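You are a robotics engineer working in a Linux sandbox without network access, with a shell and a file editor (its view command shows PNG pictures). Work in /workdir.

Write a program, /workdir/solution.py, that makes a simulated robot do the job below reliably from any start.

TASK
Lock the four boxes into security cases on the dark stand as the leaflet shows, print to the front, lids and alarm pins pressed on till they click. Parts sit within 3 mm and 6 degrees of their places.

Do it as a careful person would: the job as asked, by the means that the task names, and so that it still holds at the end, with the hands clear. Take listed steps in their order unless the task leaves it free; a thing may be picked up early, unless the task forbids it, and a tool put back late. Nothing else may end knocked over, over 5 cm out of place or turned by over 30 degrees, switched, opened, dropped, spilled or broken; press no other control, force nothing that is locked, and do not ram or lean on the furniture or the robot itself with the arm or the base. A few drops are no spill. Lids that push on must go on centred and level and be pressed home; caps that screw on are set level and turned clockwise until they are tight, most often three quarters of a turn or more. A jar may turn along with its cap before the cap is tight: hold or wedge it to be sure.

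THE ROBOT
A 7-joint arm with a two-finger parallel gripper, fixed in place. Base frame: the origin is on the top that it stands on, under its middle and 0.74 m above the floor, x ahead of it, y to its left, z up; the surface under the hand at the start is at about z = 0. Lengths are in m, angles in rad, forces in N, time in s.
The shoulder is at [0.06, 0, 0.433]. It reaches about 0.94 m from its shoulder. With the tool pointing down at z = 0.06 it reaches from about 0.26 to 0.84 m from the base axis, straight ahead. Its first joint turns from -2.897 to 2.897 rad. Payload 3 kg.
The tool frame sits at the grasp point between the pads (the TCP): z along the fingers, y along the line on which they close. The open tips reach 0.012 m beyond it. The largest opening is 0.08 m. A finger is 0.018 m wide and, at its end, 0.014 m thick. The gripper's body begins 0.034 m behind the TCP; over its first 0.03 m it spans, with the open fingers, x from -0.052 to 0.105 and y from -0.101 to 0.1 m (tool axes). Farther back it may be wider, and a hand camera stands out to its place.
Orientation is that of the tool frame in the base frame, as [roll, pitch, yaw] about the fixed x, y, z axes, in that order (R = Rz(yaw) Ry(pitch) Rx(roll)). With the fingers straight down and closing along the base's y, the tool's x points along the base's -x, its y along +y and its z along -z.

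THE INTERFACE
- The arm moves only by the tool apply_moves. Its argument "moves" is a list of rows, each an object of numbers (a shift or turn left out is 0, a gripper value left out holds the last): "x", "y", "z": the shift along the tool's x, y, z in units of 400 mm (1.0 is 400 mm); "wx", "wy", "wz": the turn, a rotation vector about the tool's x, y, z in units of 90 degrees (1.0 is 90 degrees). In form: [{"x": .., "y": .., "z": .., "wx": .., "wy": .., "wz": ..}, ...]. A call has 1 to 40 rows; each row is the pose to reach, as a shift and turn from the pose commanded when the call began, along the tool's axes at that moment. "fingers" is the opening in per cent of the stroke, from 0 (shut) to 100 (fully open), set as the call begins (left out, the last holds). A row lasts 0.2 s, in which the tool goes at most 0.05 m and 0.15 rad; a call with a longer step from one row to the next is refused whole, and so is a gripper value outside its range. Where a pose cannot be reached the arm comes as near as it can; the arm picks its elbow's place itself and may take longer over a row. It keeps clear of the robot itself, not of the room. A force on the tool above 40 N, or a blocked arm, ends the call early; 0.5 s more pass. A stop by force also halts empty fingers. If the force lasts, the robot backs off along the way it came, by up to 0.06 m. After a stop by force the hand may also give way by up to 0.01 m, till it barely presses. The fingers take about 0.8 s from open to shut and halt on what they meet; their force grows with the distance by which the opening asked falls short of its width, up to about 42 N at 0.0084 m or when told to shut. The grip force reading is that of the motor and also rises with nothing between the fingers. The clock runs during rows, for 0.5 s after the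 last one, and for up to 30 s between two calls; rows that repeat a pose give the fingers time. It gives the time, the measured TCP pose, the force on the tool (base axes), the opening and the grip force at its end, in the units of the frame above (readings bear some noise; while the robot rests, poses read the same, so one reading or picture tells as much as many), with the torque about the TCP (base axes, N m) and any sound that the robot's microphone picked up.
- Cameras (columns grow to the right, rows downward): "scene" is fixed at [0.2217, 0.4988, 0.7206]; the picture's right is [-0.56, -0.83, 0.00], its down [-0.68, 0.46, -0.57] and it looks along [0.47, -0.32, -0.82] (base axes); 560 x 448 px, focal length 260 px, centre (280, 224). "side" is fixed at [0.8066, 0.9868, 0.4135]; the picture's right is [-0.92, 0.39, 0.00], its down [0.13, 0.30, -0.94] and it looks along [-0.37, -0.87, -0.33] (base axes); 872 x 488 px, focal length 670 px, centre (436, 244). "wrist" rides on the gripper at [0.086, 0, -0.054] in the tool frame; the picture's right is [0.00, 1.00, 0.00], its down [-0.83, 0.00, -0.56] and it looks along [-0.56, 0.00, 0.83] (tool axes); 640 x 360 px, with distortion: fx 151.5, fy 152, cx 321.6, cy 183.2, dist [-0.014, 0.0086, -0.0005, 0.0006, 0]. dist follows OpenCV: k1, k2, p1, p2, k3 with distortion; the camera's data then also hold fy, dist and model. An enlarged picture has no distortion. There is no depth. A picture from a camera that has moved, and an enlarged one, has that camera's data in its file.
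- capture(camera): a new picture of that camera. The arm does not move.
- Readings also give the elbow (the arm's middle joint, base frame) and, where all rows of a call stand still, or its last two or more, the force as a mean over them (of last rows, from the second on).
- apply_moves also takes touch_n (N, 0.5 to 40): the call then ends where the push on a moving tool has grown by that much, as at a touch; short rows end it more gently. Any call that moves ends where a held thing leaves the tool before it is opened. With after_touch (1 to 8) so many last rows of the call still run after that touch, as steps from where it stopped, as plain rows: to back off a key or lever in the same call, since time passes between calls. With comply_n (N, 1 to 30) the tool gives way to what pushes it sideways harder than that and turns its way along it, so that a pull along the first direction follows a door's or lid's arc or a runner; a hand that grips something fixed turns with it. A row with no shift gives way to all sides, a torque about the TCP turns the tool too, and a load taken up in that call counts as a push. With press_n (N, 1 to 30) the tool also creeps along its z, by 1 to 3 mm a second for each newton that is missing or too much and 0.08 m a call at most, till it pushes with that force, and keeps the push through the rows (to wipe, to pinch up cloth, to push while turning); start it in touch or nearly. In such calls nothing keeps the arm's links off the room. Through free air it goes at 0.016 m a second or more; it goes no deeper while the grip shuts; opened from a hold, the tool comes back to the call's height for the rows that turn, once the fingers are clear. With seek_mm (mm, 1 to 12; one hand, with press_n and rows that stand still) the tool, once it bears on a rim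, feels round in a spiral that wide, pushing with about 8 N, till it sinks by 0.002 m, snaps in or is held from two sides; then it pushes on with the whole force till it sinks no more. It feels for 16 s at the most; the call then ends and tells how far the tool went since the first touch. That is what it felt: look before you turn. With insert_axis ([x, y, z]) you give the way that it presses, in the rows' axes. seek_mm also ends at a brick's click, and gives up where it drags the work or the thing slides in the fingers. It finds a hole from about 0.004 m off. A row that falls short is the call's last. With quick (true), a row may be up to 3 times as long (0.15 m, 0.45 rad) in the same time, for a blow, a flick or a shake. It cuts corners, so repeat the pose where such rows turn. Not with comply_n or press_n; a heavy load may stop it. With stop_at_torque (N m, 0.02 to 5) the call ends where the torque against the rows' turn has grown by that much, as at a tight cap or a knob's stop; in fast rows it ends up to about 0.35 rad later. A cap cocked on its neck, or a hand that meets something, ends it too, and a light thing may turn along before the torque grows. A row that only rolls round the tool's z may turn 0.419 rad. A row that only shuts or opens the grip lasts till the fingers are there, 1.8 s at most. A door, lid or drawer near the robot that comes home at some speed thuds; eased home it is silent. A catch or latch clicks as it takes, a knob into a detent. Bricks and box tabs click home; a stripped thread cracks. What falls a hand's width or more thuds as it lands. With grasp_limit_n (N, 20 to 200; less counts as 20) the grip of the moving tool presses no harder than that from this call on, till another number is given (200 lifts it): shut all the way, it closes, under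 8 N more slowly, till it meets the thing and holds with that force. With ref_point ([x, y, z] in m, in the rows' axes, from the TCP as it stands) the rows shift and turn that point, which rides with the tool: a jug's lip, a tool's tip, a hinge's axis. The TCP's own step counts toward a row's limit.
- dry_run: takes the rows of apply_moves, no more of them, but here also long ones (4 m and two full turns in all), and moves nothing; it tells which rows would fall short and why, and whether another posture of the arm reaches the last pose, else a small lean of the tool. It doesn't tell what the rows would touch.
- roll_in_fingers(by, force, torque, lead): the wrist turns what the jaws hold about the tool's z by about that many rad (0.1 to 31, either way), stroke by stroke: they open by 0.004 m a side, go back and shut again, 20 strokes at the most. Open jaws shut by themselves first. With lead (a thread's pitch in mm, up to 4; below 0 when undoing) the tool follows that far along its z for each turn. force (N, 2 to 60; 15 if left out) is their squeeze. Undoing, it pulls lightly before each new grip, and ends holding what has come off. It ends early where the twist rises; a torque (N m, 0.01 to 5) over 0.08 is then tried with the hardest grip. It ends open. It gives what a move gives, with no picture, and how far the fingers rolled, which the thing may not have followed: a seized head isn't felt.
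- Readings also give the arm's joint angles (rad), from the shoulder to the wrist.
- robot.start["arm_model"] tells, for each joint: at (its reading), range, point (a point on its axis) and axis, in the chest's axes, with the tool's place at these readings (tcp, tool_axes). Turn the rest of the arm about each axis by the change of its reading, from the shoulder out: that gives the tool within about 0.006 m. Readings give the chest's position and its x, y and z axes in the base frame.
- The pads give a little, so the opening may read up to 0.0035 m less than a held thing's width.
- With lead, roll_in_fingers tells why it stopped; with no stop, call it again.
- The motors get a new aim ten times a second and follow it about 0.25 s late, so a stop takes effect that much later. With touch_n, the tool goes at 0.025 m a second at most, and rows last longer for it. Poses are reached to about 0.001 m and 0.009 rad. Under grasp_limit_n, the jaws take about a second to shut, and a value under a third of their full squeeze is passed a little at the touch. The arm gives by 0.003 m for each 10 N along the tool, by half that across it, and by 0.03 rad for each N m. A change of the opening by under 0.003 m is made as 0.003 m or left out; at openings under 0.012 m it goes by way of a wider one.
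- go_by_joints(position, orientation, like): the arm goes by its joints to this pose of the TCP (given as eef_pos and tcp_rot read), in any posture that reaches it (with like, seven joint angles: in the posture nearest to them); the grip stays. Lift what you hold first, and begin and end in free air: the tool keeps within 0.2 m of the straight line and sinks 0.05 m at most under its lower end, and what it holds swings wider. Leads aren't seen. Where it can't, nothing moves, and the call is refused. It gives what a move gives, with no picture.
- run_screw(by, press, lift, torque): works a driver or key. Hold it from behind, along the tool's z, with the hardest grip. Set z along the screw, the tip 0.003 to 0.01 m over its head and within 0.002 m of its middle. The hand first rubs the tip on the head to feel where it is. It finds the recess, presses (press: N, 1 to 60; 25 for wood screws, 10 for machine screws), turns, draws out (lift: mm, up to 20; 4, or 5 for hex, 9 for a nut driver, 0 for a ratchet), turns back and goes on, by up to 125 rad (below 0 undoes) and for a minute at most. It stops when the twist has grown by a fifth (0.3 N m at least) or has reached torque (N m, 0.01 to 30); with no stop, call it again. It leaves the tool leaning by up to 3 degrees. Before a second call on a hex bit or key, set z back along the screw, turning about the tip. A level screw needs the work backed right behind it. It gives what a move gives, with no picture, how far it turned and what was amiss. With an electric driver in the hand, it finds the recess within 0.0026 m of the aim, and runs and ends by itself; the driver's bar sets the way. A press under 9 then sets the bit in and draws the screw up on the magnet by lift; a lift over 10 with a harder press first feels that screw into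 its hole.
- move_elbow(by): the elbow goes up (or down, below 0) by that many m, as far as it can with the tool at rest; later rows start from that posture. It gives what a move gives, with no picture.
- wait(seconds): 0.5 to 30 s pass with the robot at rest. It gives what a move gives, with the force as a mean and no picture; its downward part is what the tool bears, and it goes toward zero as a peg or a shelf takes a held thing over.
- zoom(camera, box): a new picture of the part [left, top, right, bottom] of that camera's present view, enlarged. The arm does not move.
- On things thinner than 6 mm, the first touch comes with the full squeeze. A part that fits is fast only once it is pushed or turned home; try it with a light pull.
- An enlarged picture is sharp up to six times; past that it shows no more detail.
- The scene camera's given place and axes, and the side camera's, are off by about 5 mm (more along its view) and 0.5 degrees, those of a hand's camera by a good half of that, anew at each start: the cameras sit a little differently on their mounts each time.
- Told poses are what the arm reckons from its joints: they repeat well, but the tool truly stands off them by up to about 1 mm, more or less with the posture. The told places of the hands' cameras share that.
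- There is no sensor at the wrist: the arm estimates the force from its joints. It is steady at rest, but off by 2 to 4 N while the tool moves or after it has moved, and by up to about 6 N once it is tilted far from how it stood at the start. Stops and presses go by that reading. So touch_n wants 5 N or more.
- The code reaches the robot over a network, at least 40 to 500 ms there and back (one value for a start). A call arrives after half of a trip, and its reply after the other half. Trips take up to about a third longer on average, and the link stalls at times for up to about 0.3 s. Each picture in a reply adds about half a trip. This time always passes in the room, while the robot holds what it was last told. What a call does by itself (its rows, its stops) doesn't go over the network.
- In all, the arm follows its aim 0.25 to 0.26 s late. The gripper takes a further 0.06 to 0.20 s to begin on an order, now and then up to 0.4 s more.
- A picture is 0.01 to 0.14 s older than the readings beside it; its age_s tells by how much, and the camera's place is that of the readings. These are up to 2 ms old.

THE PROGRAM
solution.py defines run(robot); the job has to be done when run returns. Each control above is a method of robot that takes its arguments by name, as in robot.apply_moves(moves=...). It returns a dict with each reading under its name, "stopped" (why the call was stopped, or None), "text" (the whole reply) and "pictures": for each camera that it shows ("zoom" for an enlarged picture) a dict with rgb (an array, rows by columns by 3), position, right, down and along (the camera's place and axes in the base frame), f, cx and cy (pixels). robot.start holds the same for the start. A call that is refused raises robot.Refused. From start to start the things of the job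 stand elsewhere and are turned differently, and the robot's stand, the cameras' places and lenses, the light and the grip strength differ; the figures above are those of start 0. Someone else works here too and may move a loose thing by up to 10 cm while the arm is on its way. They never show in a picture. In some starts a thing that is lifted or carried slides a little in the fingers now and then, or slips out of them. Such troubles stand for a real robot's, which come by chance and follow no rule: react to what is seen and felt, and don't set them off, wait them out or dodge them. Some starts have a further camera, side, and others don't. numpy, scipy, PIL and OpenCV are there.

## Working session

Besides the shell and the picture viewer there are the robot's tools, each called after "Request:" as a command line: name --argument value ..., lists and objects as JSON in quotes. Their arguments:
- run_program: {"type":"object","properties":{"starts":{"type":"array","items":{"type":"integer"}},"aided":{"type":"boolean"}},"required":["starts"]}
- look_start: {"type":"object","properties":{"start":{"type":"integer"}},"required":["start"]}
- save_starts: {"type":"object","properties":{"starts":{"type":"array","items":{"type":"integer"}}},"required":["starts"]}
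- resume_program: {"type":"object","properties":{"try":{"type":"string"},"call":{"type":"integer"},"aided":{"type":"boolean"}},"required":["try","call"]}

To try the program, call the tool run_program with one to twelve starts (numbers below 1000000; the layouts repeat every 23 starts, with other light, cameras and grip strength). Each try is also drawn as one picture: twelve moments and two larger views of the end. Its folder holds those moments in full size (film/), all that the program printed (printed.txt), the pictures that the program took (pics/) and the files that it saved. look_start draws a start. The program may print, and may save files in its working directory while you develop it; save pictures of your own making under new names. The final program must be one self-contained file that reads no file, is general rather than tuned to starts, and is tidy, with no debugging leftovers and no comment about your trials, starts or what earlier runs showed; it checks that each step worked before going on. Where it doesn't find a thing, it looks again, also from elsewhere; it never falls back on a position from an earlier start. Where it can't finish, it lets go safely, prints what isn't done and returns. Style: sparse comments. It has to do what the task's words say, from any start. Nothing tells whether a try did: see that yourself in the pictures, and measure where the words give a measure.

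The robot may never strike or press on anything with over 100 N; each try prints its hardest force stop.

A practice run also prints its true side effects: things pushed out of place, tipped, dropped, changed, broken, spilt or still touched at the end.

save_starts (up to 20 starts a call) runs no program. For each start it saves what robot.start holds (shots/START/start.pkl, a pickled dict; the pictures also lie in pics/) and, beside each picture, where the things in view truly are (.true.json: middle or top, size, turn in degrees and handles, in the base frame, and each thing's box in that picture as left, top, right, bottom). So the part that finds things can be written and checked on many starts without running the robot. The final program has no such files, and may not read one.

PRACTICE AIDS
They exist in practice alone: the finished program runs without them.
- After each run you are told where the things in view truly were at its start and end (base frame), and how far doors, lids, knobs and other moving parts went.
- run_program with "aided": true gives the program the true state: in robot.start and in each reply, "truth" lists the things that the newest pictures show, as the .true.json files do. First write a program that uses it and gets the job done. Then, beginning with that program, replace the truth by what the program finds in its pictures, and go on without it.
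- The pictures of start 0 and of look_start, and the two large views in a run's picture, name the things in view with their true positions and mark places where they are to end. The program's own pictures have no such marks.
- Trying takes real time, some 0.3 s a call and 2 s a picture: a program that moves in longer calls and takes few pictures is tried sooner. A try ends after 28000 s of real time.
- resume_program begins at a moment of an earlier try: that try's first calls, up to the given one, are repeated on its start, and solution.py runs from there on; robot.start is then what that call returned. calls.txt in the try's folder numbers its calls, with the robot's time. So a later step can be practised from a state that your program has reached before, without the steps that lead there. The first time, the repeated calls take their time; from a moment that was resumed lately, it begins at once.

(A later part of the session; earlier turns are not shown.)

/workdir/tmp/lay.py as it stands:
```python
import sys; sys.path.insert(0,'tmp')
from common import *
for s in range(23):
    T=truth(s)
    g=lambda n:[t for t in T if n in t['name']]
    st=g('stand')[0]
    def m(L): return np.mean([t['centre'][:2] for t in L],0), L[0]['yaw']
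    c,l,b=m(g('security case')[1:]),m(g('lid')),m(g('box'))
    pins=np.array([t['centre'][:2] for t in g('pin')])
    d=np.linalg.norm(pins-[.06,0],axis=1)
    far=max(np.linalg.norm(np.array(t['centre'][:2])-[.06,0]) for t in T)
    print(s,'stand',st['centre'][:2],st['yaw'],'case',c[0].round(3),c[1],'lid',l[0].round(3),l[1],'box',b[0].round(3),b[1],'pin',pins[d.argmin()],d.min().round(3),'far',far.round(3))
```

```bash
cd /workdir && ls -R src dev tmp | head -80 && cat src/p1_geometry.py
```

```text
dev:
P1.pkl
geo.py
lay.py
m1.py
m2.py
m3.py
m4.py
m5.py
plan_test.py

src:
p1_geometry.py
p2_things.py
p3_arm.py
p4_grips.py

tmp:
a.png
b.png
common.py
lay.py
leaf.py
mont.py
rect.py
scenes0.png
scenes1.png
"""Locks the four boxes into security cases: cases, boxes, lids, pins, in the leaflet's order.

Things are found by fitting their edges in the pictures. In each thing's own frame x points to
the right as seen from the front, y to the back and z up. Lengths are in m.
"""
import itertools

import cv2
import numpy as np
from scipy.spatial.transform import Rotation

X, Y, Z = np.eye(3)


class Trouble(Exception):
    """A step that did not work."""


# ---------------------------------------------------------------- geometry

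def frame(shift=(0, 0, 0), turn=(0, 0, 0)):
    shift, turn = np.broadcast_arrays(np.asarray(shift, float), np.asarray(turn, float))
    T = np.zeros(shift.shape[:-1] + (4, 4))
    T[..., :3, :3] = Rotation.from_rotvec(turn.reshape(-1, 3).copy()).as_matrix().reshape(T[..., :3, :3].shape)
    T[..., :3, 3], T[..., 3, 3] = shift, 1
    return T


def axes(x, y, z, origin):
    T = np.zeros(np.shape(x)[:-1] + (4, 4))
    T[..., :3, :] = np.stack(np.broadcast_arrays(x, y, z, origin), -1)
    T[..., 3, 3] = 1
    return T


def inv(T):
    return np.linalg.inv(T)


def place(T, points):
    return points @ np.swapaxes(T[..., :3, :3], -1, -2) + (T[:3, 3] if T.ndim == 2 else T[..., None, :3, 3])


def raised(T, height):
    return frame(np.multiply.outer(height, Z)) @ T


def turn_of(T):
    return Rotation.from_matrix(T[:3, :3]).as_rotvec()


def yaw_of(T):
    return np.arctan2(T[1, 0] - T[0, 1], T[0, 0] + T[1, 1])


def apart(A, B):
    """Distance and angle between two poses."""
    return np.linalg.norm(A[:3, 3] - B[:3, 3]), np.linalg.norm(turn_of(inv(A) @ B))


def dot(a, b):
    return (a * b).sum(-1)


def unit(v):
    return v / np.maximum(np.linalg.norm(v, axis=-1, keepdims=True), 1e-12)


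class Blocks:
    """Oriented boxes, each a centre frame and half sizes."""

    def __init__(self, T, half):
        self.T, self.half = T, half

    @staticmethod
    def of(*bounds):
        b = np.reshape(bounds, (-1, 3, 2)).astype(float)
        return Blocks(frame(b.mean(2)), (b[..., 1] - b[..., 0]) / 2)

    @staticmethod
    def join(many):
        many = [Blocks.of(), *many]
        return Blocks(np.concatenate([b.T for b in many]), np.concatenate([b.half for b in many]))

    def at(self, T):
        return Blocks(T[..., None, :, :] @ self.T, self.half)

    def near(self, points, reach):
        keep = self.distances(points.reshape(-1, 3)).min(0) < reach
        return Blocks(self.T[keep], self.half[keep])

    def distances(self, points):
        """Signed distance of each point (..., 3) from each box."""
        local = np.einsum('...ni,...nij->...nj', points[..., None, :] - self.T[..., :3, 3], self.T[..., :3, :3])
        out = np.abs(local) - self.half
        return np.linalg.norm(np.maximum(out, 0), axis=-1) + np.minimum(out.max(-1), 0)

    def gap(self, other):
        """Least gap between these boxes (in any number of poses) and the others, by separating axes."""
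        M = inv(self.T)[..., None, :, :] @ other.T
        R, t = M[..., :3, :3], M[..., :3, 3, None]
        Q, a, b = np.abs(R), self.half[..., None, :, None], other.half[:, None, :]
        p, q = [1, 2, 0], [2, 0, 1]
        own = (np.abs(t) - a)[..., 0] - (Q * b).sum(-1)
        theirs = np.abs((R * t).sum(-2)) - (Q * a).sum(-2) - other.half
        crossed = (np.abs(t[..., q, :] * R[..., p, :] - t[..., p, :] * R[..., q, :])
                   - a[..., p, :] * Q[..., q, :] - a[..., q, :] * Q[..., p, :]
                   - b[..., p] * Q[..., q] - b[..., q] * Q[..., p])
        crossed = np.where(Q < .99, crossed / np.sqrt(np.maximum(1 - Q ** 2, .01)), -1)
        gaps = np.maximum(np.maximum(own, theirs).max(-1), crossed.max((-1, -2)))
        return gaps.min((-1, -2), initial=1)

    def hide(self, eye, points, slack=.0003):
        """Which points lie behind a box as seen from the eye."""
        back = inv(self.T)
        start = place(back, eye[None])
        way = place(back, points) - start
        way[np.abs(way) < 1e-9] = 1e-9
        half = self.half[:, None] - slack
        t0, t1 = (-half - start) / way, (half - start) / way
        enter, leave = np.minimum(t0, t1).max(-1), np.maximum(t0, t1).min(-1)
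        return ((enter < leave) & (enter < 1) & (leave > 0)).any(0)
```

```bash
cd /workdir && cat src/p2_things.py src/p3_arm.py src/p4_grips.py
```

```text
# ---------------------------------------------------------------- the things

WALL, TAB, TAB_HALF, HOLE_OUT, CAP, PLUG, POCKET_FLOOR = .003, .022, .01, .011, .014, .007, .008
HEAD, HEAD_RADIUS, SHANK, SHANK_RADIUS = .016, .0095, .031, .0027
HALVES = {'tall': (.025, .02, .102), 'wide': (.041, .017, .07)}
ROWS, COLUMNS = {'wide': -.04, 'tall': .04}, (-.07, .055)


def ring(x0, x1, y0, y1, z):
    corners = [(x0, y0, z), (x1, y0, z), (x1, y1, z), (x0, y1, z)]
    return list(zip(corners, corners[1:] + corners[:1]))


def uprights(x0, x1, y0, y1, z0, z1):
    return [((x, y, z0), (x, y, z1)) for x in (x0, x1) for y in (y0, y1)]


def cuboid(*b):
    return ring(*b[:5]) + ring(*b[:4], b[5]) + uprights(*b)


def circle(x, z, radius, n=16):
    a = np.linspace(0, 2 * np.pi, n + 1)
    points = np.c_[x + radius * np.cos(a) / np.cos(np.pi / n), radius * np.sin(a) / np.cos(np.pi / n), z + 0 * a]
    return list(zip(points, points[1:]))


class Kind:
    """Edges that show, solids that hide, a hull to keep clear of, and zones (bounds, closing axes) to grip."""

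    def __init__(self, name, edges, solids, hull=None, zones=(), dips=(), rounds=()):
        self.name, self.zones, self.dips, self.rounds = name, zones, dips, rounds
        self.edges = np.reshape(edges, (-1, 2, 3)).astype(float)
        self.solids = solids if isinstance(solids, Blocks) else Blocks.of(*solids)
        self.hull = Blocks.of(*hull) if hull else self.solids


def case_kind(size):
    a, b, h = HALVES[size]
    block, body = (a, a + TAB, -TAB_HALF, TAB_HALF, h - TAB, h - .0002), (-a, a, -b, b, 0, h)
    bar, u, v = .0033, a + .0003, b + .0003
    rim = [(-u, u, -v, bar - v), (-u, u, v - bar, v), (-u, bar - u, -v, v), (u - bar, u, -v, v)]
    posts = [(x, x + bar, y, y + bar, 0, h - WALL) for x in (-u, u - bar) for y in (-v, v - bar)]
    edges = cuboid(*block) + circle(a + HOLE_OUT, h, .0046) + [e for p in posts for e in uprights(*p)]
    for z in (h, h - WALL):
        edges += ring(-u, u, -v, v, z) + ring(bar - u, u - bar, bar - v, v - bar, z)
    zones = [(body, (0, 1, 2)), ((-a,) + block[1:], (0,))]
    return Kind(size + ' case', edges, [block] + posts + [r + (h - WALL, h) for r in rim], [body, block], zones, (.016, .012, .0095))


def box_kind(size):
    a, b, h = np.array(HALVES[size]) - (.0045, .0045, .013)
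    body, seen = (-a, a, -b, b, 0, h), (.0002 - a, a - .0002, .0002 - b, b - .0002, .0002, h - .0002)
    return Kind(size + ' box', cuboid(*seen), [seen], [body], [(body, (0, 1, 2))], (.012, .0095))


def lid_kind(size):
    a, b, _ = HALVES[size]
    cap, tab = (-a, a, -b, b, 0, CAP), (a, a + TAB, -TAB_HALF, TAB_HALF, 0, CAP)
    seen = (.0005 - a, a - .0005, .0005 - b, b - .0005, .0004, CAP - .0004)
    plug = (WALL - a, a - WALL, WALL - b, b - WALL, -PLUG, 0)
    edges = cuboid(*seen) + cuboid(*tab) + circle(a + HOLE_OUT, CAP, .0048)
    zones = [(cap, (1,)), (tab, (1,)), ((-a,) + tab[1:], (0,))]
    return Kind(size + ' lid', edges, [seen, tab], [cap, tab, plug], zones, (.012,))


def pin_kind():
    r, s = HEAD_RADIUS, SHANK_RADIUS
    head, core = (-r, r, -r, r, 0, HEAD), .85 * r
    rounds = [((0, r), (HEAD - .004, r), (HEAD, .006)), ((.004 - SHANK, s), (0, s))]
    return Kind('pin', circle(0, HEAD, .006), [(-core, core, -core, core, 0, HEAD - .003)],
                [head, (-s, s, -s, s, -SHANK, 0)], [(head, (1,))], (.014,), rounds)


def stand_kind():
    top = .026
    edges, solids = cuboid(-.13, .13, -.075, .075, 0, top)[4:], [(-.13, .13, -.075, .075, 0, POCKET_FLOOR)]
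    for size, y in ROWS.items():
        a, b = HALVES[size][0] + .00275, HALVES[size][1] + .00275
        for x in COLUMNS:
            edges += ring(x - a, x + a, y - b, y + b, top) + ring(x - a + .002, x + a - .002, y - b + .002, y + b - .002, top - .003)
        cuts = (-.13, COLUMNS[0] - a, COLUMNS[0] + a, COLUMNS[1] - a, COLUMNS[1] + a, .13)
        half = sorted((0, np.sign(y) * .075))
        solids += [(*cuts[k:k + 2], *half, 0, top) for k in (0, 2, 4)]
        solids += [(-.13, .13, half[0], y - b, 0, top), (-.13, .13, y + b, half[1], 0, top)]
    return Kind('stand', edges, solids, [(-.13, .13, -.075, .075, 0, top)])


def tray_kind(name, *slabs):
    return Kind(name, [e for s in slabs for e in ring(*s[:4], s[5])], slabs)


def leaflet_kind():
    lean = frame(turn=1.075 * X)
    board = Blocks.of((-.21, .21, 0, .3, -.004, 0)).at(lean)
    return Kind('leaflet', place(lean, np.array(ring(-.21, .21, 0, .3, 0))), board)


CASES, BOXES, LIDS = ({size: make(size) for size in HALVES} for make in (case_kind, box_kind, lid_kind))
PIN, STAND, LEAFLET = pin_kind(), stand_kind(), leaflet_kind()
TRAYS = {
    tray_kind('box tray', (-.106, .106, -.082, .068, 0, .016), (-.106, .106, -.128, -.082, 0, .037)):
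        [(BOXES[s], (x, y, .004)) for s, y in ROWS.items() for x in (-.05, .05)]
        + [(PIN, (x, -.105, .037)) for x in (-.075, -.025, .025, .075)],
    tray_kind('case tray', (-.119, .119, -.07, .07, 0, .016)):
        [(CASES[s], (x, y, .004)) for s, y in ROWS.items() for x in (-.0735, .0515)],
    tray_kind('lid tray', (-.12, .12, -.065, .065, 0, .012)):
        [(LIDS[s], (x, y, .012)) for s, y in ROWS.items() for x in (-.0735, .0515)],
}


class Thing:
    def __init__(self, kind, T, seat=None):
        self.kind, self.T, self.seat = kind, T, seat


# ---------------------------------------------------------------- the arm's shape

SHOULDER = np.array([.06, 0, .433])
UPPER, KNEE, FORE, WRIST, REACH = .316, .0825, .384, .088, .207
LIMITS = np.array([[-2.862, 2.862], [-1.727, 1.727], [-2.862, 2.862], [.55, 3.036],
                   [-2.862, 2.862], [-.575, 3.124], [-3.647, 2.076]])
TIP, PAD_BACK, PAD_HALF, STROKE = .012, -.0045, .009, .08
CAMERA = frame((.092, 0, -.064), -.597 * Y)
STALK = frame((.056, 0, -.081), -.42 * Y)
HAND = Blocks.join([
    Blocks.of((-.019, .019, -.103, .103, -.06, -.034), (-.023, .023, -.103, .106, -.125, -.06),
              (-.032, .032, -.045, .045, -.11, -.075), (-.053, -.03, -.017, .017, -.081, -.043),
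              (-.04, .04, -.09, .045, -.14, -.108)),
    Blocks.of((-.013, .013, -.013, .013, -.013, .013)).at(CAMERA),
    Blocks.of((-.035, .035, -.005, .005, -.005, .005)).at(STALK)])
TABLE = Blocks.of((-2, 2, -2, 2, -.1, 0))
MOUNT = Blocks.of((-.2, .14, -.125, .22, 0, .1), (-.09, .125, -.095, .095, .1, .115), (-.19, -.11, .13, .21, 0, 1.2))
TRUNK = np.array([[.06, 0, z, r] for z, r in ((.12, .072), (.16, .068), (.2, .063), (.24, .06), (.28, .06),
                                              (.32, .06), (.36, .06), (.4, .06))] + [[0, 0, .13, .09]])


def fingers(width):
    """The two fingers at the given openings, in the tool frame."""
    part = Blocks.of((-PAD_HALF, PAD_HALF, 0, .0145, PAD_BACK, TIP), (-.0105, .0105, .008, .021, -.018, PAD_BACK),
                     (-.0105, .0105, .012, .027, -.034, -.018))
    side = frame(np.multiply.outer(width, Y / 2))[..., None, :, :] @ part.T
    return Blocks(np.concatenate([side, frame(turn=np.pi * Z) @ side], -3), np.tile(part.half, (2, 1)))


def forward(q):
    """Tool pose, balls round the outer links and balls round the shoulder, for joint angles (..., 7)."""
    c, s = np.cos(q)[..., None], np.sin(q)[..., None]
    c, s = np.moveaxis(c, -2, 0), np.moveaxis(s, -2, 0)
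    a2 = c[0] * Y - s[0] * X
    a3 = s[1] * (c[0] * X + s[0] * Y) + c[1] * Z
    a4 = c[2] * a2 + s[2] * np.cross(a3, a2)
    ahead = np.cross(a4, a3)
    a5 = c[3] * a3 + s[3] * ahead
    a6 = c[4] * a4 + s[4] * np.cross(a5, a4)
    across = np.cross(a6, a5)
    z, out = c[5] * a5 + s[5] * across, s[5] * a5 - c[5] * across
    x = -c[6] * out - s[6] * np.cross(z, out)
    elbow = SHOULDER + UPPER * a3 + KNEE * ahead
    wrist = elbow + FORE * a5 - KNEE * np.cross(a4, a5)
    flange = wrist + WRIST * out

    def balls(*items):
        return np.stack([np.concatenate([p, np.full(p.shape[:-1] + (1,), r)], -1) for p, r in items], -2)

    outer = balls((wrist, .05), (wrist + .075 * a6, .05), (wrist - .08 * a5 + .085 * a6, .03),
                  (wrist - .15 * a5 + .07 * a6, .035), (wrist - .23 * a5, .058), (wrist + .045 * out, .05),
                  (flange - .045 * z, .045), (flange, .046), (flange + .055 * z, .046),
                  (elbow + .05 * a4, .06), (elbow - .05 * a4, .06), (SHOULDER + .19 * a3, .06))
    inner = balls((SHOULDER + .065 * a2, .06), (SHOULDER - .065 * a2, .06), (SHOULDER - .04 * a2 - .06 * Z, .06),
                  (SHOULDER + .04 * a2 + .06 * a3, .06))
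    return axes(x, np.cross(z, x), z, flange + REACH * z), outer, inner


def postures(T, step=.16):
    """Joint angles (..., n, 7) along all self-motions that give the tool poses T; NaN where there are none."""
    last, bend, flip = (g.ravel() for g in np.meshgrid(np.arange(LIMITS[6, 0] + .1, LIMITS[6, 1], step), (1, -1), (1, -1)))
    x, y, z, tcp = (T[..., None, :3, k] for k in range(4))
    out = np.sin(last)[:, None] * y - np.cos(last)[:, None] * x
    span = tcp - REACH * z - WRIST * out - SHOULDER
    k0, k1 = UPPER * FORE - KNEE ** 2, KNEE * (UPPER + FORE)
    with np.errstate(invalid='ignore'):
        q4 = np.arctan2(k1, k0) + np.arccos((dot(span, span) - UPPER ** 2 - FORE ** 2 - 2 * KNEE ** 2) / 2 / np.hypot(k0, k1))
        c4, s4 = np.cos(q4)[..., None], np.sin(q4)[..., None]
        along, aside = FORE + UPPER * c4 + KNEE * s4, KNEE * c4 - UPPER * s4 - KNEE
        q6 = np.arctan2(dot(span, out), dot(span, z)) + bend * np.arccos(along[..., 0] / np.hypot(dot(span, out), dot(span, z)))
        q6 = (q6 + 2) % (2 * np.pi) - 2
        a5 = np.cos(q6)[..., None] * z + np.sin(q6)[..., None] * out
        side = (span - along * a5) / aside
        a3, a4, a6 = c4 * a5 - s4 * side, np.cross(a5, side), np.cross(out, z)
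        q1, q2 = np.arctan2(flip * a3[..., 1], flip * a3[..., 0]), flip * np.arccos(a3[..., 2])
    a2 = np.cos(q1)[..., None] * Y - np.sin(q1)[..., None] * X
    q3 = np.arctan2(dot(np.cross(a2, a4), a3), dot(a2, a4))
    q5 = np.arctan2(dot(np.cross(a4, a6), a5), dot(a4, a6))
    return np.stack([q1, q2, q3, q4, q5, q6, last + 0 * q1], -1)


def arm_gaps(q, room):
    """Gap between the arm's links and the room, and between hand or forearm and the robot's own trunk."""
    T, outer, inner = forward(q)
    to_room = (room.distances(outer[..., :3]) - outer[..., 3:]).min((-1, -2), initial=1)
    trunk = np.concatenate([np.broadcast_to(TRUNK, q.shape[:-1] + TRUNK.shape), inner], -2)
    fore = outer[..., :9, None, :]
    links = np.linalg.norm(fore[..., :3] - trunk[..., None, :, :3], axis=-1) - fore[..., 3] - trunk[..., None, :, 3]
    hand = HAND.distances(place(inv(T), trunk[..., :3])) - trunk[..., 3:]
    return to_room, np.minimum(links.min((-1, -2)), hand.min((-1, -2)))


def squeeze(gap, least, ample):
    """Cost of a tight gap: 0 when ample, 1 at the least that is allowed, infinite below."""
    return np.where(gap >= least, (np.maximum(ample - gap, 0) / (ample - least)) ** 2, np.inf)


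def best_posture(T, room):
    """For runs of tool poses (n, m, 4, 4): the cost and the joint angles of the easiest posture along each."""
    q = postures(T)
    slack = np.nan_to_num(np.minimum(q - LIMITS[:, 0], LIMITS[:, 1] - q), nan=-1)
    cost = squeeze(slack, .03, np.array([.4, .3, .4, .18, .4, .25, .4])).sum(-1)
    cost += np.nan_to_num(q ** 2) @ [.01, 0, .1, 0, .1, 0, 0]
    cost = cost.max(1) + np.nan_to_num(np.ptp(q, axis=1)).max(-1) ** 2 * .15
    rank = np.argsort(cost, 1)[:, :14]
    cost, q = np.take_along_axis(cost, rank, 1), np.take_along_axis(np.swapaxes(q, 1, 2), rank[..., None, None], 1)
    fine = np.isfinite(cost)
    to_room, to_self = arm_gaps(q[fine], room)
    cost[fine] += (squeeze(to_room, .01, .04) + squeeze(to_self, .012, .04)).max(1)
    pick, rows = cost.argmin(1), np.arange(len(cost))
    return cost[rows, pick], q[rows, pick]


# ---------------------------------------------------------------- choosing a grip

class Grips:
    """Ways to hold a part: tool poses in the part's frame, with width, opening and cost."""

    def __init__(self, kind, ups=(Z,)):
        found = []
        for (bounds, closings), up in itertools.product(kind.zones, ups):
            low, high = np.reshape(bounds, (3, 2)).T
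            for k in closings:
                if abs(up[k]) < .5 and high[k] - low[k] < STROKE - .006:
                    found += self.along_face(kind, low, high, np.eye(3)[k], up)
        T, self.width, cost = (np.array(column) for column in zip(*found))
        self.opening = np.minimum(self.width + .012, STROKE)
        own = np.minimum(fingers(self.width + .002).at(T).gap(kind.hull) + .004, HAND.at(T).gap(kind.hull))
        keep = own > .004
        self.T, self.width, self.opening, self.cost = T[keep], self.width[keep], self.opening[keep], cost[keep]

    @staticmethod
    def along_face(kind, low, high, closing, up):
        size, across = high - low, np.cross(closing, up)
        room = max(np.abs(across) @ size / 2 - PAD_HALF, 0)
        offsets = np.linspace(-room, room, 2 * int(room / .008 + .5) + 1) if room > .004 else [0]
        top = (low + high) / 2 + up * size / 2
        width, centre = closing @ size, kind.hull.T[0, :3, 3]
        for side, tilt, offset, dip in itertools.product((1, -1), np.radians(np.arange(-56, 57, 7)), offsets, kind.dips):
            z, y = np.sin(tilt) * across - np.cos(tilt) * up, side * closing
            tcp = top + offset * across + (TIP * np.cos(tilt) + PAD_HALF * abs(np.sin(tilt)) - dip) * up
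            x = np.cross(y, z)
            cost = (tilt ** 2 + (dot(tcp - centre, across) / .05) ** 2 + (kind.dips[0] - dip) * 60
                    + max(width - .06, 0) * 40 + .15 * (1 - x[0]) * (kind is not PIN) + 3 * max(-x @ up - .3, 0))
            yield axes(x, y, z, tcp), width, cost


def hand_cost(T, opening, room, near_fingers=None):
    """Cost of the hand's nearness to the room, for tool poses T."""
    room = room.near(T[..., :3, 3], .2)
    cost = squeeze(HAND.at(T).gap(room), .003, .012)
    tips = room.near(T[..., :3, 3], .09) if near_fingers is None else near_fingers
    return cost + .3 * squeeze(fingers(opening).at(T).gap(tips), .0008, .002)


def reach_cost(T, cost, rise, room, most=120):
    """Adds the arm's cost to the cheapest of the tool poses T; gives the postures at the top of the rise."""
    tried = np.argsort(cost)[:most]
    tried = tried[np.isfinite(cost[tried])]
    total, q = np.full(len(T), np.inf), np.zeros((len(T), 7))
    if len(tried):
        extra, found = best_posture(np.stack([T[tried], raised(T[tried], rise)], 1), room)
        total[tried], q[tried] = cost[tried] + extra, found[:, 1]
    return total, q
```

```bash
cd /workdir && cat dev/geo.py dev/lay.py dev/plan_test.py tmp/common.py solution.py
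```

```text
"""offline bundle adjustment of dimensions"""
import numpy as np, cv2, pickle, json
from scipy.spatial.transform import Rotation as Rot
def pose(p=(0,0,0),w=(0,0,0)):
    T=np.eye(4); T[:3,:3]=Rot.from_rotvec(w).as_matrix(); T[:3,3]=p; return T
inv=np.linalg.inv
def app(T,X): return X@T[:3,:3].T+T[:3,3]
def ring(x0,x1,y0,y1,z):
    P=[(x0,y0,z),(x1,y0,z),(x1,y1,z),(x0,y1,z)]; return [(P[i],P[(i+1)%4]) for i in range(4)]
def ups(x0,x1,y0,y1,z0,z1): return [((x,y,z0),(x,y,z1)) for x in (x0,x1) for y in (y0,y1)]
def cuboid(x0,x1,y0,y1,z0,z1): return ring(x0,x1,y0,y1,z0)+ring(x0,x1,y0,y1,z1)+ups(x0,x1,y0,y1,z0,z1)
def circle(x,y,z,r,n=20):
    a=np.arange(n+1)*2*np.pi/n; r=r/np.cos(np.pi/n)
    P=np.c_[x+r*np.cos(a),y+r*np.sin(a),z+0*a]; return [(P[i],P[i+1]) for i in range(n)]
def hidden(eye,X,solids,eps=.0003):
    h=np.zeros(len(X),bool)
    for T,b in solids:
        Ti=inv(T); o=app(Ti,eye); d=app(Ti,X)-o; d[np.abs(d)<1e-9]=1e-9
        b=np.reshape(b,(3,2)); t0=(b[:,0]+eps-o)/d; t1=(b[:,1]-eps-o)/d
        a=np.minimum(t0,t1).max(1); c=np.maximum(t0,t1).min(1)
        h|=(a<c)&(a<1)&(c>0)
    return h
class View:
    def __init__(s,p,rd=None):
        s.rgb=p['rgb']; s.img=cv2.GaussianBlur(p['rgb'].astype(np.float32),(0,0),.7)
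        R=np.c_[p['right'],p['down'],p['along']]; u,_,v=np.linalg.svd(R)
        s.T=np.eye(4); s.T[:3,:3]=u@v; s.T[:3,3]=p['position']
        s.f=p['f']; s.c=np.array([p['cx'],p['cy']])-.5
        if rd:
            s.tool=np.eye(4); s.tool[:3,:3]=Rot.from_euler('xyz',rd['tcp_rot']).as_matrix(); s.tool[:3,3]=rd['eef_pos']; s.w=rd['grip_width']
    def px(s,X): return s.c+s.f*X[:,:2]/X[:,2:]
    def find(s,uv,t,rng):
        n=np.c_[-t[:,1],t[:,0]]; o=np.arange(-rng-1,rng+1.01,.5)
        prof=0
        for a in (-3,-1.5,0,1.5,3):
            q=(uv[:,None]+a*t[:,None]+o[None,:,None]*n[:,None]).astype(np.float32)
            prof=prof+cv2.remap(s.img,q[...,0],q[...,1],cv2.INTER_CUBIC,borderMode=cv2.BORDER_REPLICATE)/5
        g=np.linalg.norm(prof[:,2:]-prof[:,:-2],axis=2); o=o[1:-1]
        pk=(g[:,1:-1]>=g[:,2:])&(g[:,1:-1]>g[:,:-2])
        sc=pk*g[:,1:-1]/(g[:,1:-1]+6)*np.exp(-.5*(o[1:-1]/(rng*.7))**2)
        k=sc.argmax(1)+1; i=np.arange(len(uv))
        a,b,c=g[i,k-1],g[i,k],g[i,k+1]
        d=o[k]+.5*np.clip(.5*(a-c)/np.minimum(a-2*b+c,-1e-6),-1,1)
        w=np.where(sc.max(1)>0,b**2/(b**2+4**2),0)
        return uv+d[:,None]*n,n,w
def adjust(P,sig,scene,ranges,step=.002,verbose=True):
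    """P dict of values, sig dict of prior sigma; scene(P,keys)-> list of (view,Tcam,[(T,edges)],solids)"""
    keys=[k for k in sig]; x0=np.array([P[k] for k in keys]); sg=np.array([sig[k] for k in keys]); P=dict(P)
    for rng in ranges:
        obs=[]
        for v,Tc,objs,solids in scene(P):
            E=np.concatenate([app(T,np.array(e,float)) for T,e in objs])
            L=np.linalg.norm(E[:,1]-E[:,0],axis=1); m=np.maximum((L/step).astype(int),1)
            idx=np.repeat(np.arange(len(E)),m); tt=np.concatenate([(np.arange(k)+.5)/k for k in m])[:,None]
            X=E[idx,0]*(1-tt)+E[idx,1]*tt; D=(E[idx,1]-E[idx,0])/L[idx,None]
            Ti=inv(Tc); Xc=app(Ti,X); uv=v.px(Xc); t=v.px(app(Ti,X+D*1e-4))-uv; t/=np.linalg.norm(t,axis=1)[:,None]
            H,W=v.rgb.shape[:2]
            ok=(Xc[:,2]>.02)&(uv[:,0]>6)&(uv[:,0]<W-7)&(uv[:,1]>6)&(uv[:,1]<H-7)&~hidden(Tc[:3,3],X,solids)
            if ok.sum()==0: obs.append(None); continue
            q,n,w=v.find(uv[ok],t[ok],rng); obs.append((idx[ok],tt[ok],q,n,w))
        def res(P):
            out=[]
            for (v,Tc,objs,_),o in zip(scene(P),obs):
                if o is None: continue
                idx,tt,q,n,w=o; Ti=inv(Tc)
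                E=np.concatenate([app(Ti@T,np.array(e,float)) for T,e in objs])
                out.append(((v.px(E[idx,0]*(1-tt)+E[idx,1]*tt)-q)*n).sum(1))
            return np.concatenate(out)
        w0=np.concatenate([o[4] for o in obs if o])
        r=res(P); J=np.stack([(res({**P,k:P[k]+1e-5})-r)/1e-5 for k in keys],1)
        x=np.array([P[k] for k in keys]); dx=np.zeros(len(x))
        for it in range(8):
            e=r+J@dx; w=w0/(1+(e/(.2*rng))**2)
            A=J.T@(J*w[:,None])+np.diag(1/sg**2)
            dx=np.linalg.solve(A,-J.T@(w*r)-(x-x0)/sg**2)
        for k,d in zip(keys,dx): P[k]+=d
        e=r+J@dx
        if verbose: print('rng',rng,'n',len(r),'mad',np.median(np.abs(e[w0>.5])).round(3),'in',(np.abs(e)<.7)[w0>.5].mean().round(2))
    sd=dict(zip(keys,np.sqrt(np.diag(inv(A)))))
    return P,sd
def draw(v,Tc,objs,solids,S=2,step=.0012,gam=.6):
    im=cv2.resize((255*(v.rgb/255.)**gam).astype(np.uint8),None,fx=S,fy=S,interpolation=cv2.INTER_CUBIC)
    E=np.concatenate([app(T,np.array(e,float)) for T,e in objs])
    L=np.linalg.norm(E[:,1]-E[:,0],axis=1); m=np.maximum((L/step).astype(int),1)
    idx=np.repeat(np.arange(len(E)),m); tt=np.concatenate([(np.arange(k)+.5)/k for k in m])[:,None]
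    X=E[idx,0]*(1-tt)+E[idx,1]*tt; Xc=app(inv(Tc),X)
    ok=(Xc[:,2]>.02)&~hidden(Tc[:3,3],X,solids)
    for u in (v.px(Xc[ok])+.5)*S-.5:
        if np.abs(u).max()<5000: cv2.circle(im,tuple(int(a*16) for a in u),14,(255,255,0),-1,cv2.LINE_AA,4)
    return im
def sheet(ims,path,n=2):
    h=max(i.shape[0] for i in ims); w=max(i.shape[1] for i in ims)
    ims=[cv2.copyMakeBorder(i,0,h-i.shape[0],0,w-i.shape[1],0) for i in ims]
    while len(ims)%n: ims.append(np.zeros_like(ims[0]))
    cv2.imwrite(path,np.vstack([np.hstack(ims[i:i+n]) for i in range(0,len(ims),n)])[...,::-1])
def fingers(v):
    return [(v.tool,(-.012,.012,s*v.w/2-.003 if s>0 else -v.w/2-.03,v.w/2+.03 if s>0 else -v.w/2+.003,-.04,.0145)) for s in (1,-1)]
import sys,glob; sys.path.insert(0,'/workdir/tmp')
from common import truth,start
import numpy as np
def load(pattern='/workdir/src/p*.py'):
    import types
    m=types.ModuleType('sol'); exec(compile(''.join(open(f).read() for f in sorted(glob.glob(pattern))),'sol','exec'),m.__dict__); return m
def layout(m,s):
    T=truth(s); g=lambda n:[t for t in T if n in t['name']]
    def F(L):
        c=np.mean([t['centre'] for t in L],0); c[2]=0
        return m.frame(c,np.radians(L[0]['yaw'])*m.Z)
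    out={'stand':F(g('stand')),'case tray':F([t for t in g('security case') if 'stand' not in t['name']]),'lid tray':F(g('lid')),'box tray':F(g('box'))}
    return out
from lay import *
import time
m=load(); globals().update({k:v for k,v in m.__dict__.items() if not k.startswith('__')})
q=np.array([0.0288, -0.37385, 0.0391, 2.70107, 0.01955, 0.81437, 0.05201]); T=forward(q)[0]; print(T.round(4))
Q=postures(T); ok=np.isfinite(Q).all(1); print(np.abs(forward(Q[ok])[0]-T).max(),ok.sum())
G={}
def plan(part,goal,room,rise):
    kind=part.kind
    if kind not in G: G[kind]=Grips(kind)
    g=G[kind]
    res=[]
    spins=frame(turn=np.outer(np.arange(24)*np.pi/12,Z)) if kind is PIN else np.eye(4)[None]
    for P,r in zip((part.T,goal),rise):
        T=(P@spins)[:,None]@g.T[None]
        c=hand_cost(T,np.broadcast_to(g.opening,T.shape[:2]),room)
        res.append((T,c))
    base=g.cost+res[0][1].min(0)+res[1][1].min(0)
    out=[]
    for (T,c),r in zip(res,rise):
        tot,q=reach_cost(T.reshape(-1,4,4),(c-c.min(0,where=np.isfinite(c),initial=1e3)+base).ravel(),r,room,most=2000)
        tot=tot.reshape(c.shape); out.append((tot.min(0)-np.where(np.isfinite(base),base,0),tot.argmin(0),q.reshape(*c.shape,7),T))
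    tot=base+out[0][0]+out[1][0]; k=tot.argmin()
    Ts=[o[3][o[1][k],k] for o in out]; qs=[o[2][o[1][k],k] for o in out]
    return tot[k],g,k,Ts,qs
for s in map(int,sys.argv[1:]):
    L=layout(m,s); things=[Thing(STAND,L['stand']),Thing(LEAFLET,L['lid tray']@frame((.06,.07,0)))]; parts=[]
    for tr,items in TRAYS.items():
        things.append(Thing(tr,L[tr.name]))
        parts+=[Thing(k,L[tr.name]@frame(p)) for k,p in items]
    print('=== start',s); t0=time.time()
    for step,sizes in ((CASES,('wide','tall')),(BOXES,('tall','wide')),(LIDS,('wide','tall')),(None,('wide','tall'))):
        for size in sizes:
            for col in COLUMNS:
                kind=step[size] if step else PIN; a,b,h=HALVES[size]
                off={id(CASES):(0,0,0),id(BOXES):(0,0,h-(h-.013)+.0135),id(LIDS):(0,0,h),id(None):(a+HOLE_OUT,0,h+CAP)}[id(step)]
                goal=L['stand']@frame((col,ROWS[size],POCKET_FLOOR))@frame(off)
                best=None
                for p in [p for p in parts if p.kind is kind and p.seat is None]:
                    room=Blocks.join([TABLE,MOUNT]+[t.kind.hull.at(t.T) for t in things+parts if t is not p])
                    r=plan(p,goal,room,(.045,.045))
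                    if best is None or r[0]<best[0][0]: best=(r,p,room)
                (c,g,k,Ts,qs),p,room=best
                gt=g.T[k]
                if c>float(__import__('os').environ.get('TH',0)): print(f'{kind.name:10s} cost {c:.2f} tcp',(gt[:3,3]*1e3).round(0),'x',gt[:3,0].round(2),'w',round(g.width[k]*1e3),'gap',[round(float(HAND.at(T).gap(room))*1e3) for T in Ts],'self',[round(float(arm_gaps(q,room)[1])*1e3) for q in qs],qs[0].round(1),qs[1].round(1))
                p.T=goal if step is not BOXES else goal@frame((0,0,-.0235)); p.seat=1
    print('t',round(time.time()-t0))
import json, pickle, numpy as np, cv2
def truth(s):
    T={}
    for c in ['scene','wrist','side']:
        try:
            for t in json.load(open(f'/workdir/shots/{s}/pics/000_{c}.true.json'))['things']:
                T[(t['name'],tuple(t['centre']))]=t
        except Exception as e: pass
    return list(T.values())
def start(s): return pickle.load(open(f'/workdir/shots/{s}/start.pkl','rb'))
def ray(p,u,v):
    d=np.array(p['along'])+np.array(p['right'])*(u-p['cx'])/p['f']+np.array(p['down'])*(v-p['cy'])/p['f']
    return np.array(p['position']),d
def onz(p,u,v,z):
    o,d=ray(p,u,v); return o+d*(z-o[2])/d[2]
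def proj(p,X):
    X=np.atleast_2d(X)-np.array(p['position'])
    z=X@p['along']
    return np.c_[p['cx']+p['f']*(X@p['right'])/z,p['cy']+p['f']*(X@p['down'])/z]
import numpy as np, cv2, time, pickle
from scipy.spatial.transform import Rotation as Rot
def Rz(a): return Rot.from_euler('z',a).as_matrix()
def Ry(a): return Rot.from_euler('y',a).as_matrix()
def Rx(a): return Rot.from_euler('x',a).as_matrix()
def run(robot):
    S={'r':robot.start}
    log=[]
    def pose():
        r=S['r']; return np.array(r['eef_pos']),Rot.from_euler('xyz',r['tcp_rot']).as_matrix()
    def rows(p,R):
        p0,R0=pose()
        d=R0.T@(np.array(p)-p0); w=Rot.from_matrix(R0.T@R).as_rotvec()
        n=int(max(np.linalg.norm(d)/.03,np.linalg.norm(w)/.13))+1
        return [dict(zip(['x','y','z','wx','wy','wz'],map(float,np.r_[d/.4,w/(np.pi/2)]*min(k/n,1)))) for k in range(1,n+2)]
    def move(p,R,**kw):
        r=robot.apply_moves(moves=rows(p,R),**kw); S['r']=r
        p1,R1=pose()
        print('move err',((p1-p)*1e3).round(1),r['stopped'],r['wrist_force'],r['grip_width'],r['gripper_force'],r['time_s'])
        return r
    def go(p,R,like=None):
        kw={'like':like} if like else {}
        r=robot.go_by_joints(position=list(map(float,p)),orientation=list(map(float,Rot.from_matrix(R).as_euler('xyz'))),**kw); S['r']=r
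        p1,R1=pose()
        print('go err',((p1-p)*1e3).round(1),r['stopped'],r['joint angles'],r['time_s'])
        return r
    def zoom(X,k,name,cam='wrist'):
        if cam=='wrist':
            p0,R0=pose()
            c=R0.T@(np.array(X)-p0)-[.086,0,-.054]
            z=c@[-.5623,0,.8269]; u=321.6+151.5*c[1]/z; v=183.2+151.5*(c@[-.8269,0,-.5623])/z; W,H=640,360
        else:
            P=robot.start['pictures'][cam]; c=X-P['position']; z=c@P['along']; u=P['cx']+P['f']*(c@P['right'])/z; v=P['cy']+P['f']*(c@P['down'])/z; H,W=P['rgb'].shape[:2]
        w,h=W/2/k,H/2/k
        u=np.clip(u,w,W-w); v=np.clip(v,h,H-h)
        r=robot.zoom(camera=cam,box=[float(u-w),float(v-h),float(u+w),float(v+h)])
        log.append(dict(name=name,pic=r['pictures']['zoom'],reading={k:v for k,v in S['r'].items() if k!='pictures'}))
        pickle.dump(log,open('log.pkl','wb'))
    T=robot.start['truth']
    def tool(yaw,tilt=0): return Rz(yaw)@Ry(tilt)@Rx(np.pi)
    side=robot.start['pictures']['side']
    p=np.array([.45,.4,.2]); d=side['position']-p; az=np.arctan2(d[1],d[0])
    p[2]=side['position'][2]-.1
    print(go(p,tool(np.pi))['text'])
    for a in (az+np.pi/2,az+np.pi,az):
        go(p,tool(a)); zoom(p+[0,0,.07],2,'hand','side')
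    st=[t for t in T if 'stand' in t['name']][0]; c=np.array(st['centre']); yaw=np.radians(st['yaw'])
    go(c+[0,0,.25],tool(yaw),[.4,0,0,2.5,0,.6,0])
    try: zoom(c,1,'full')
    except Exception as e: print('full',e)
    pins=np.array([t['centre'] for t in T if 'pin' in t['name']]); o=np.argsort(pins[:,0]); pins=pins[o]
    byaw=np.radians([t for t in T if 'pin' in t['name']][0]['yaw'])
    for q in pins[:1]:
        az=np.arctan2(-q[1],.06-q[0])
        for tilt in (0,-.3,-.5,-.7):
            R=tool(az,tilt); p0,R0=pose()
            rr=[]
            for z in (.2,.12,.09,.052):
                d=R0.T@(np.r_[q[:2],z]-p0); w=Rot.from_matrix(R0.T@R).as_rotvec()
                rr.append(dict(zip(['x','y','z','wx','wy','wz'],map(float,np.r_[d/.4,w/(np.pi/2)]))))
            r=robot.dry_run(moves=rr); print('DRY',tilt,r['text'],list(r))
    q=pins[2]+(pins[2]-pins[0])/2; q[2]=.053
    R=tool(byaw+np.pi/2,0) 
    R=tool(byaw,0)
    go(q+[0,0,.17],R,[.2,0,0,2.9,0,.3,0])
    move(q+[0,0,.09],R,fingers=50); zoom(q-[0,0,.008],5,'pin')
    move(q+[0,0,.06],R,fingers=50); zoom(q-[0,0,.008],5,'pin')
    pickle.dump(log,open('log.pkl','wb'))
    R=tool(byaw-np.pi/2,0)
    move(q+[0,0,.1],R)
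    move(q+[0,0,.02],R); zoom(q-[0,0,.008],5,'pin')
    move(q-[0,0,.002],R,touch_n=8)
    r=move(*pose(),fingers=0); print(r['text'])
    zoom(q-[0,0,.008],5,'pinheld')
    move(q+[0,0,.05],R)
    p,_=pose(); zoom(p-[0,0,.015],5,'pinheld'); zoom(p-[0,0,.015],6,'pinheld','side')
    move(q+[0,0,.034],R); move(q+[0,0,.034],R)
    r=move(q-[0,0,.002],R,touch_n=8); print(r['text'])
    move(*pose(),fingers=50); move(q+[0,0,.12],R)
    t=min([t for t in T if 'long' in t['name']],key=lambda t:t['centre'][0]); yaw=np.radians(t['yaw']); q=np.array(t['centre'])-.011*Rz(yaw)[:,0]; q[2]=.026
    R=tool(yaw)
    go(q+[0,0,.15],R,[0,.3,0,2.3,0,.6,0])
    move(q+[0,0,.03],R,fingers=70); move(q+[0,0,.001],R,touch_n=8); r=move(*pose(),fingers=0)
    zoom(q+.015*R[:,0],3,'lidheld')
    move(q+[0,0,.12],R)
    p,_=pose(); zoom(p+.015*R[:,0],3,'lidheld'); zoom(p-[0,0,.01],6,'lidheld','side')
    R2=Rot.from_rotvec(np.cross([0,0,1],side['position']-p)/np.linalg.norm((side['position']-p)[:2])*-.6).as_matrix()@R
    move(q+[0,0,.2],R2); p,_=pose(); zoom(p-[0,0,.01],6,'lidheld','side')
    move(q+[0,0,.05],R); move(q+[0,0,.012],R)
    r=move(q,R,touch_n=8); print(r['text'])
    move(*pose(),fingers=70); move(q+[0,0,.12],R)
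```

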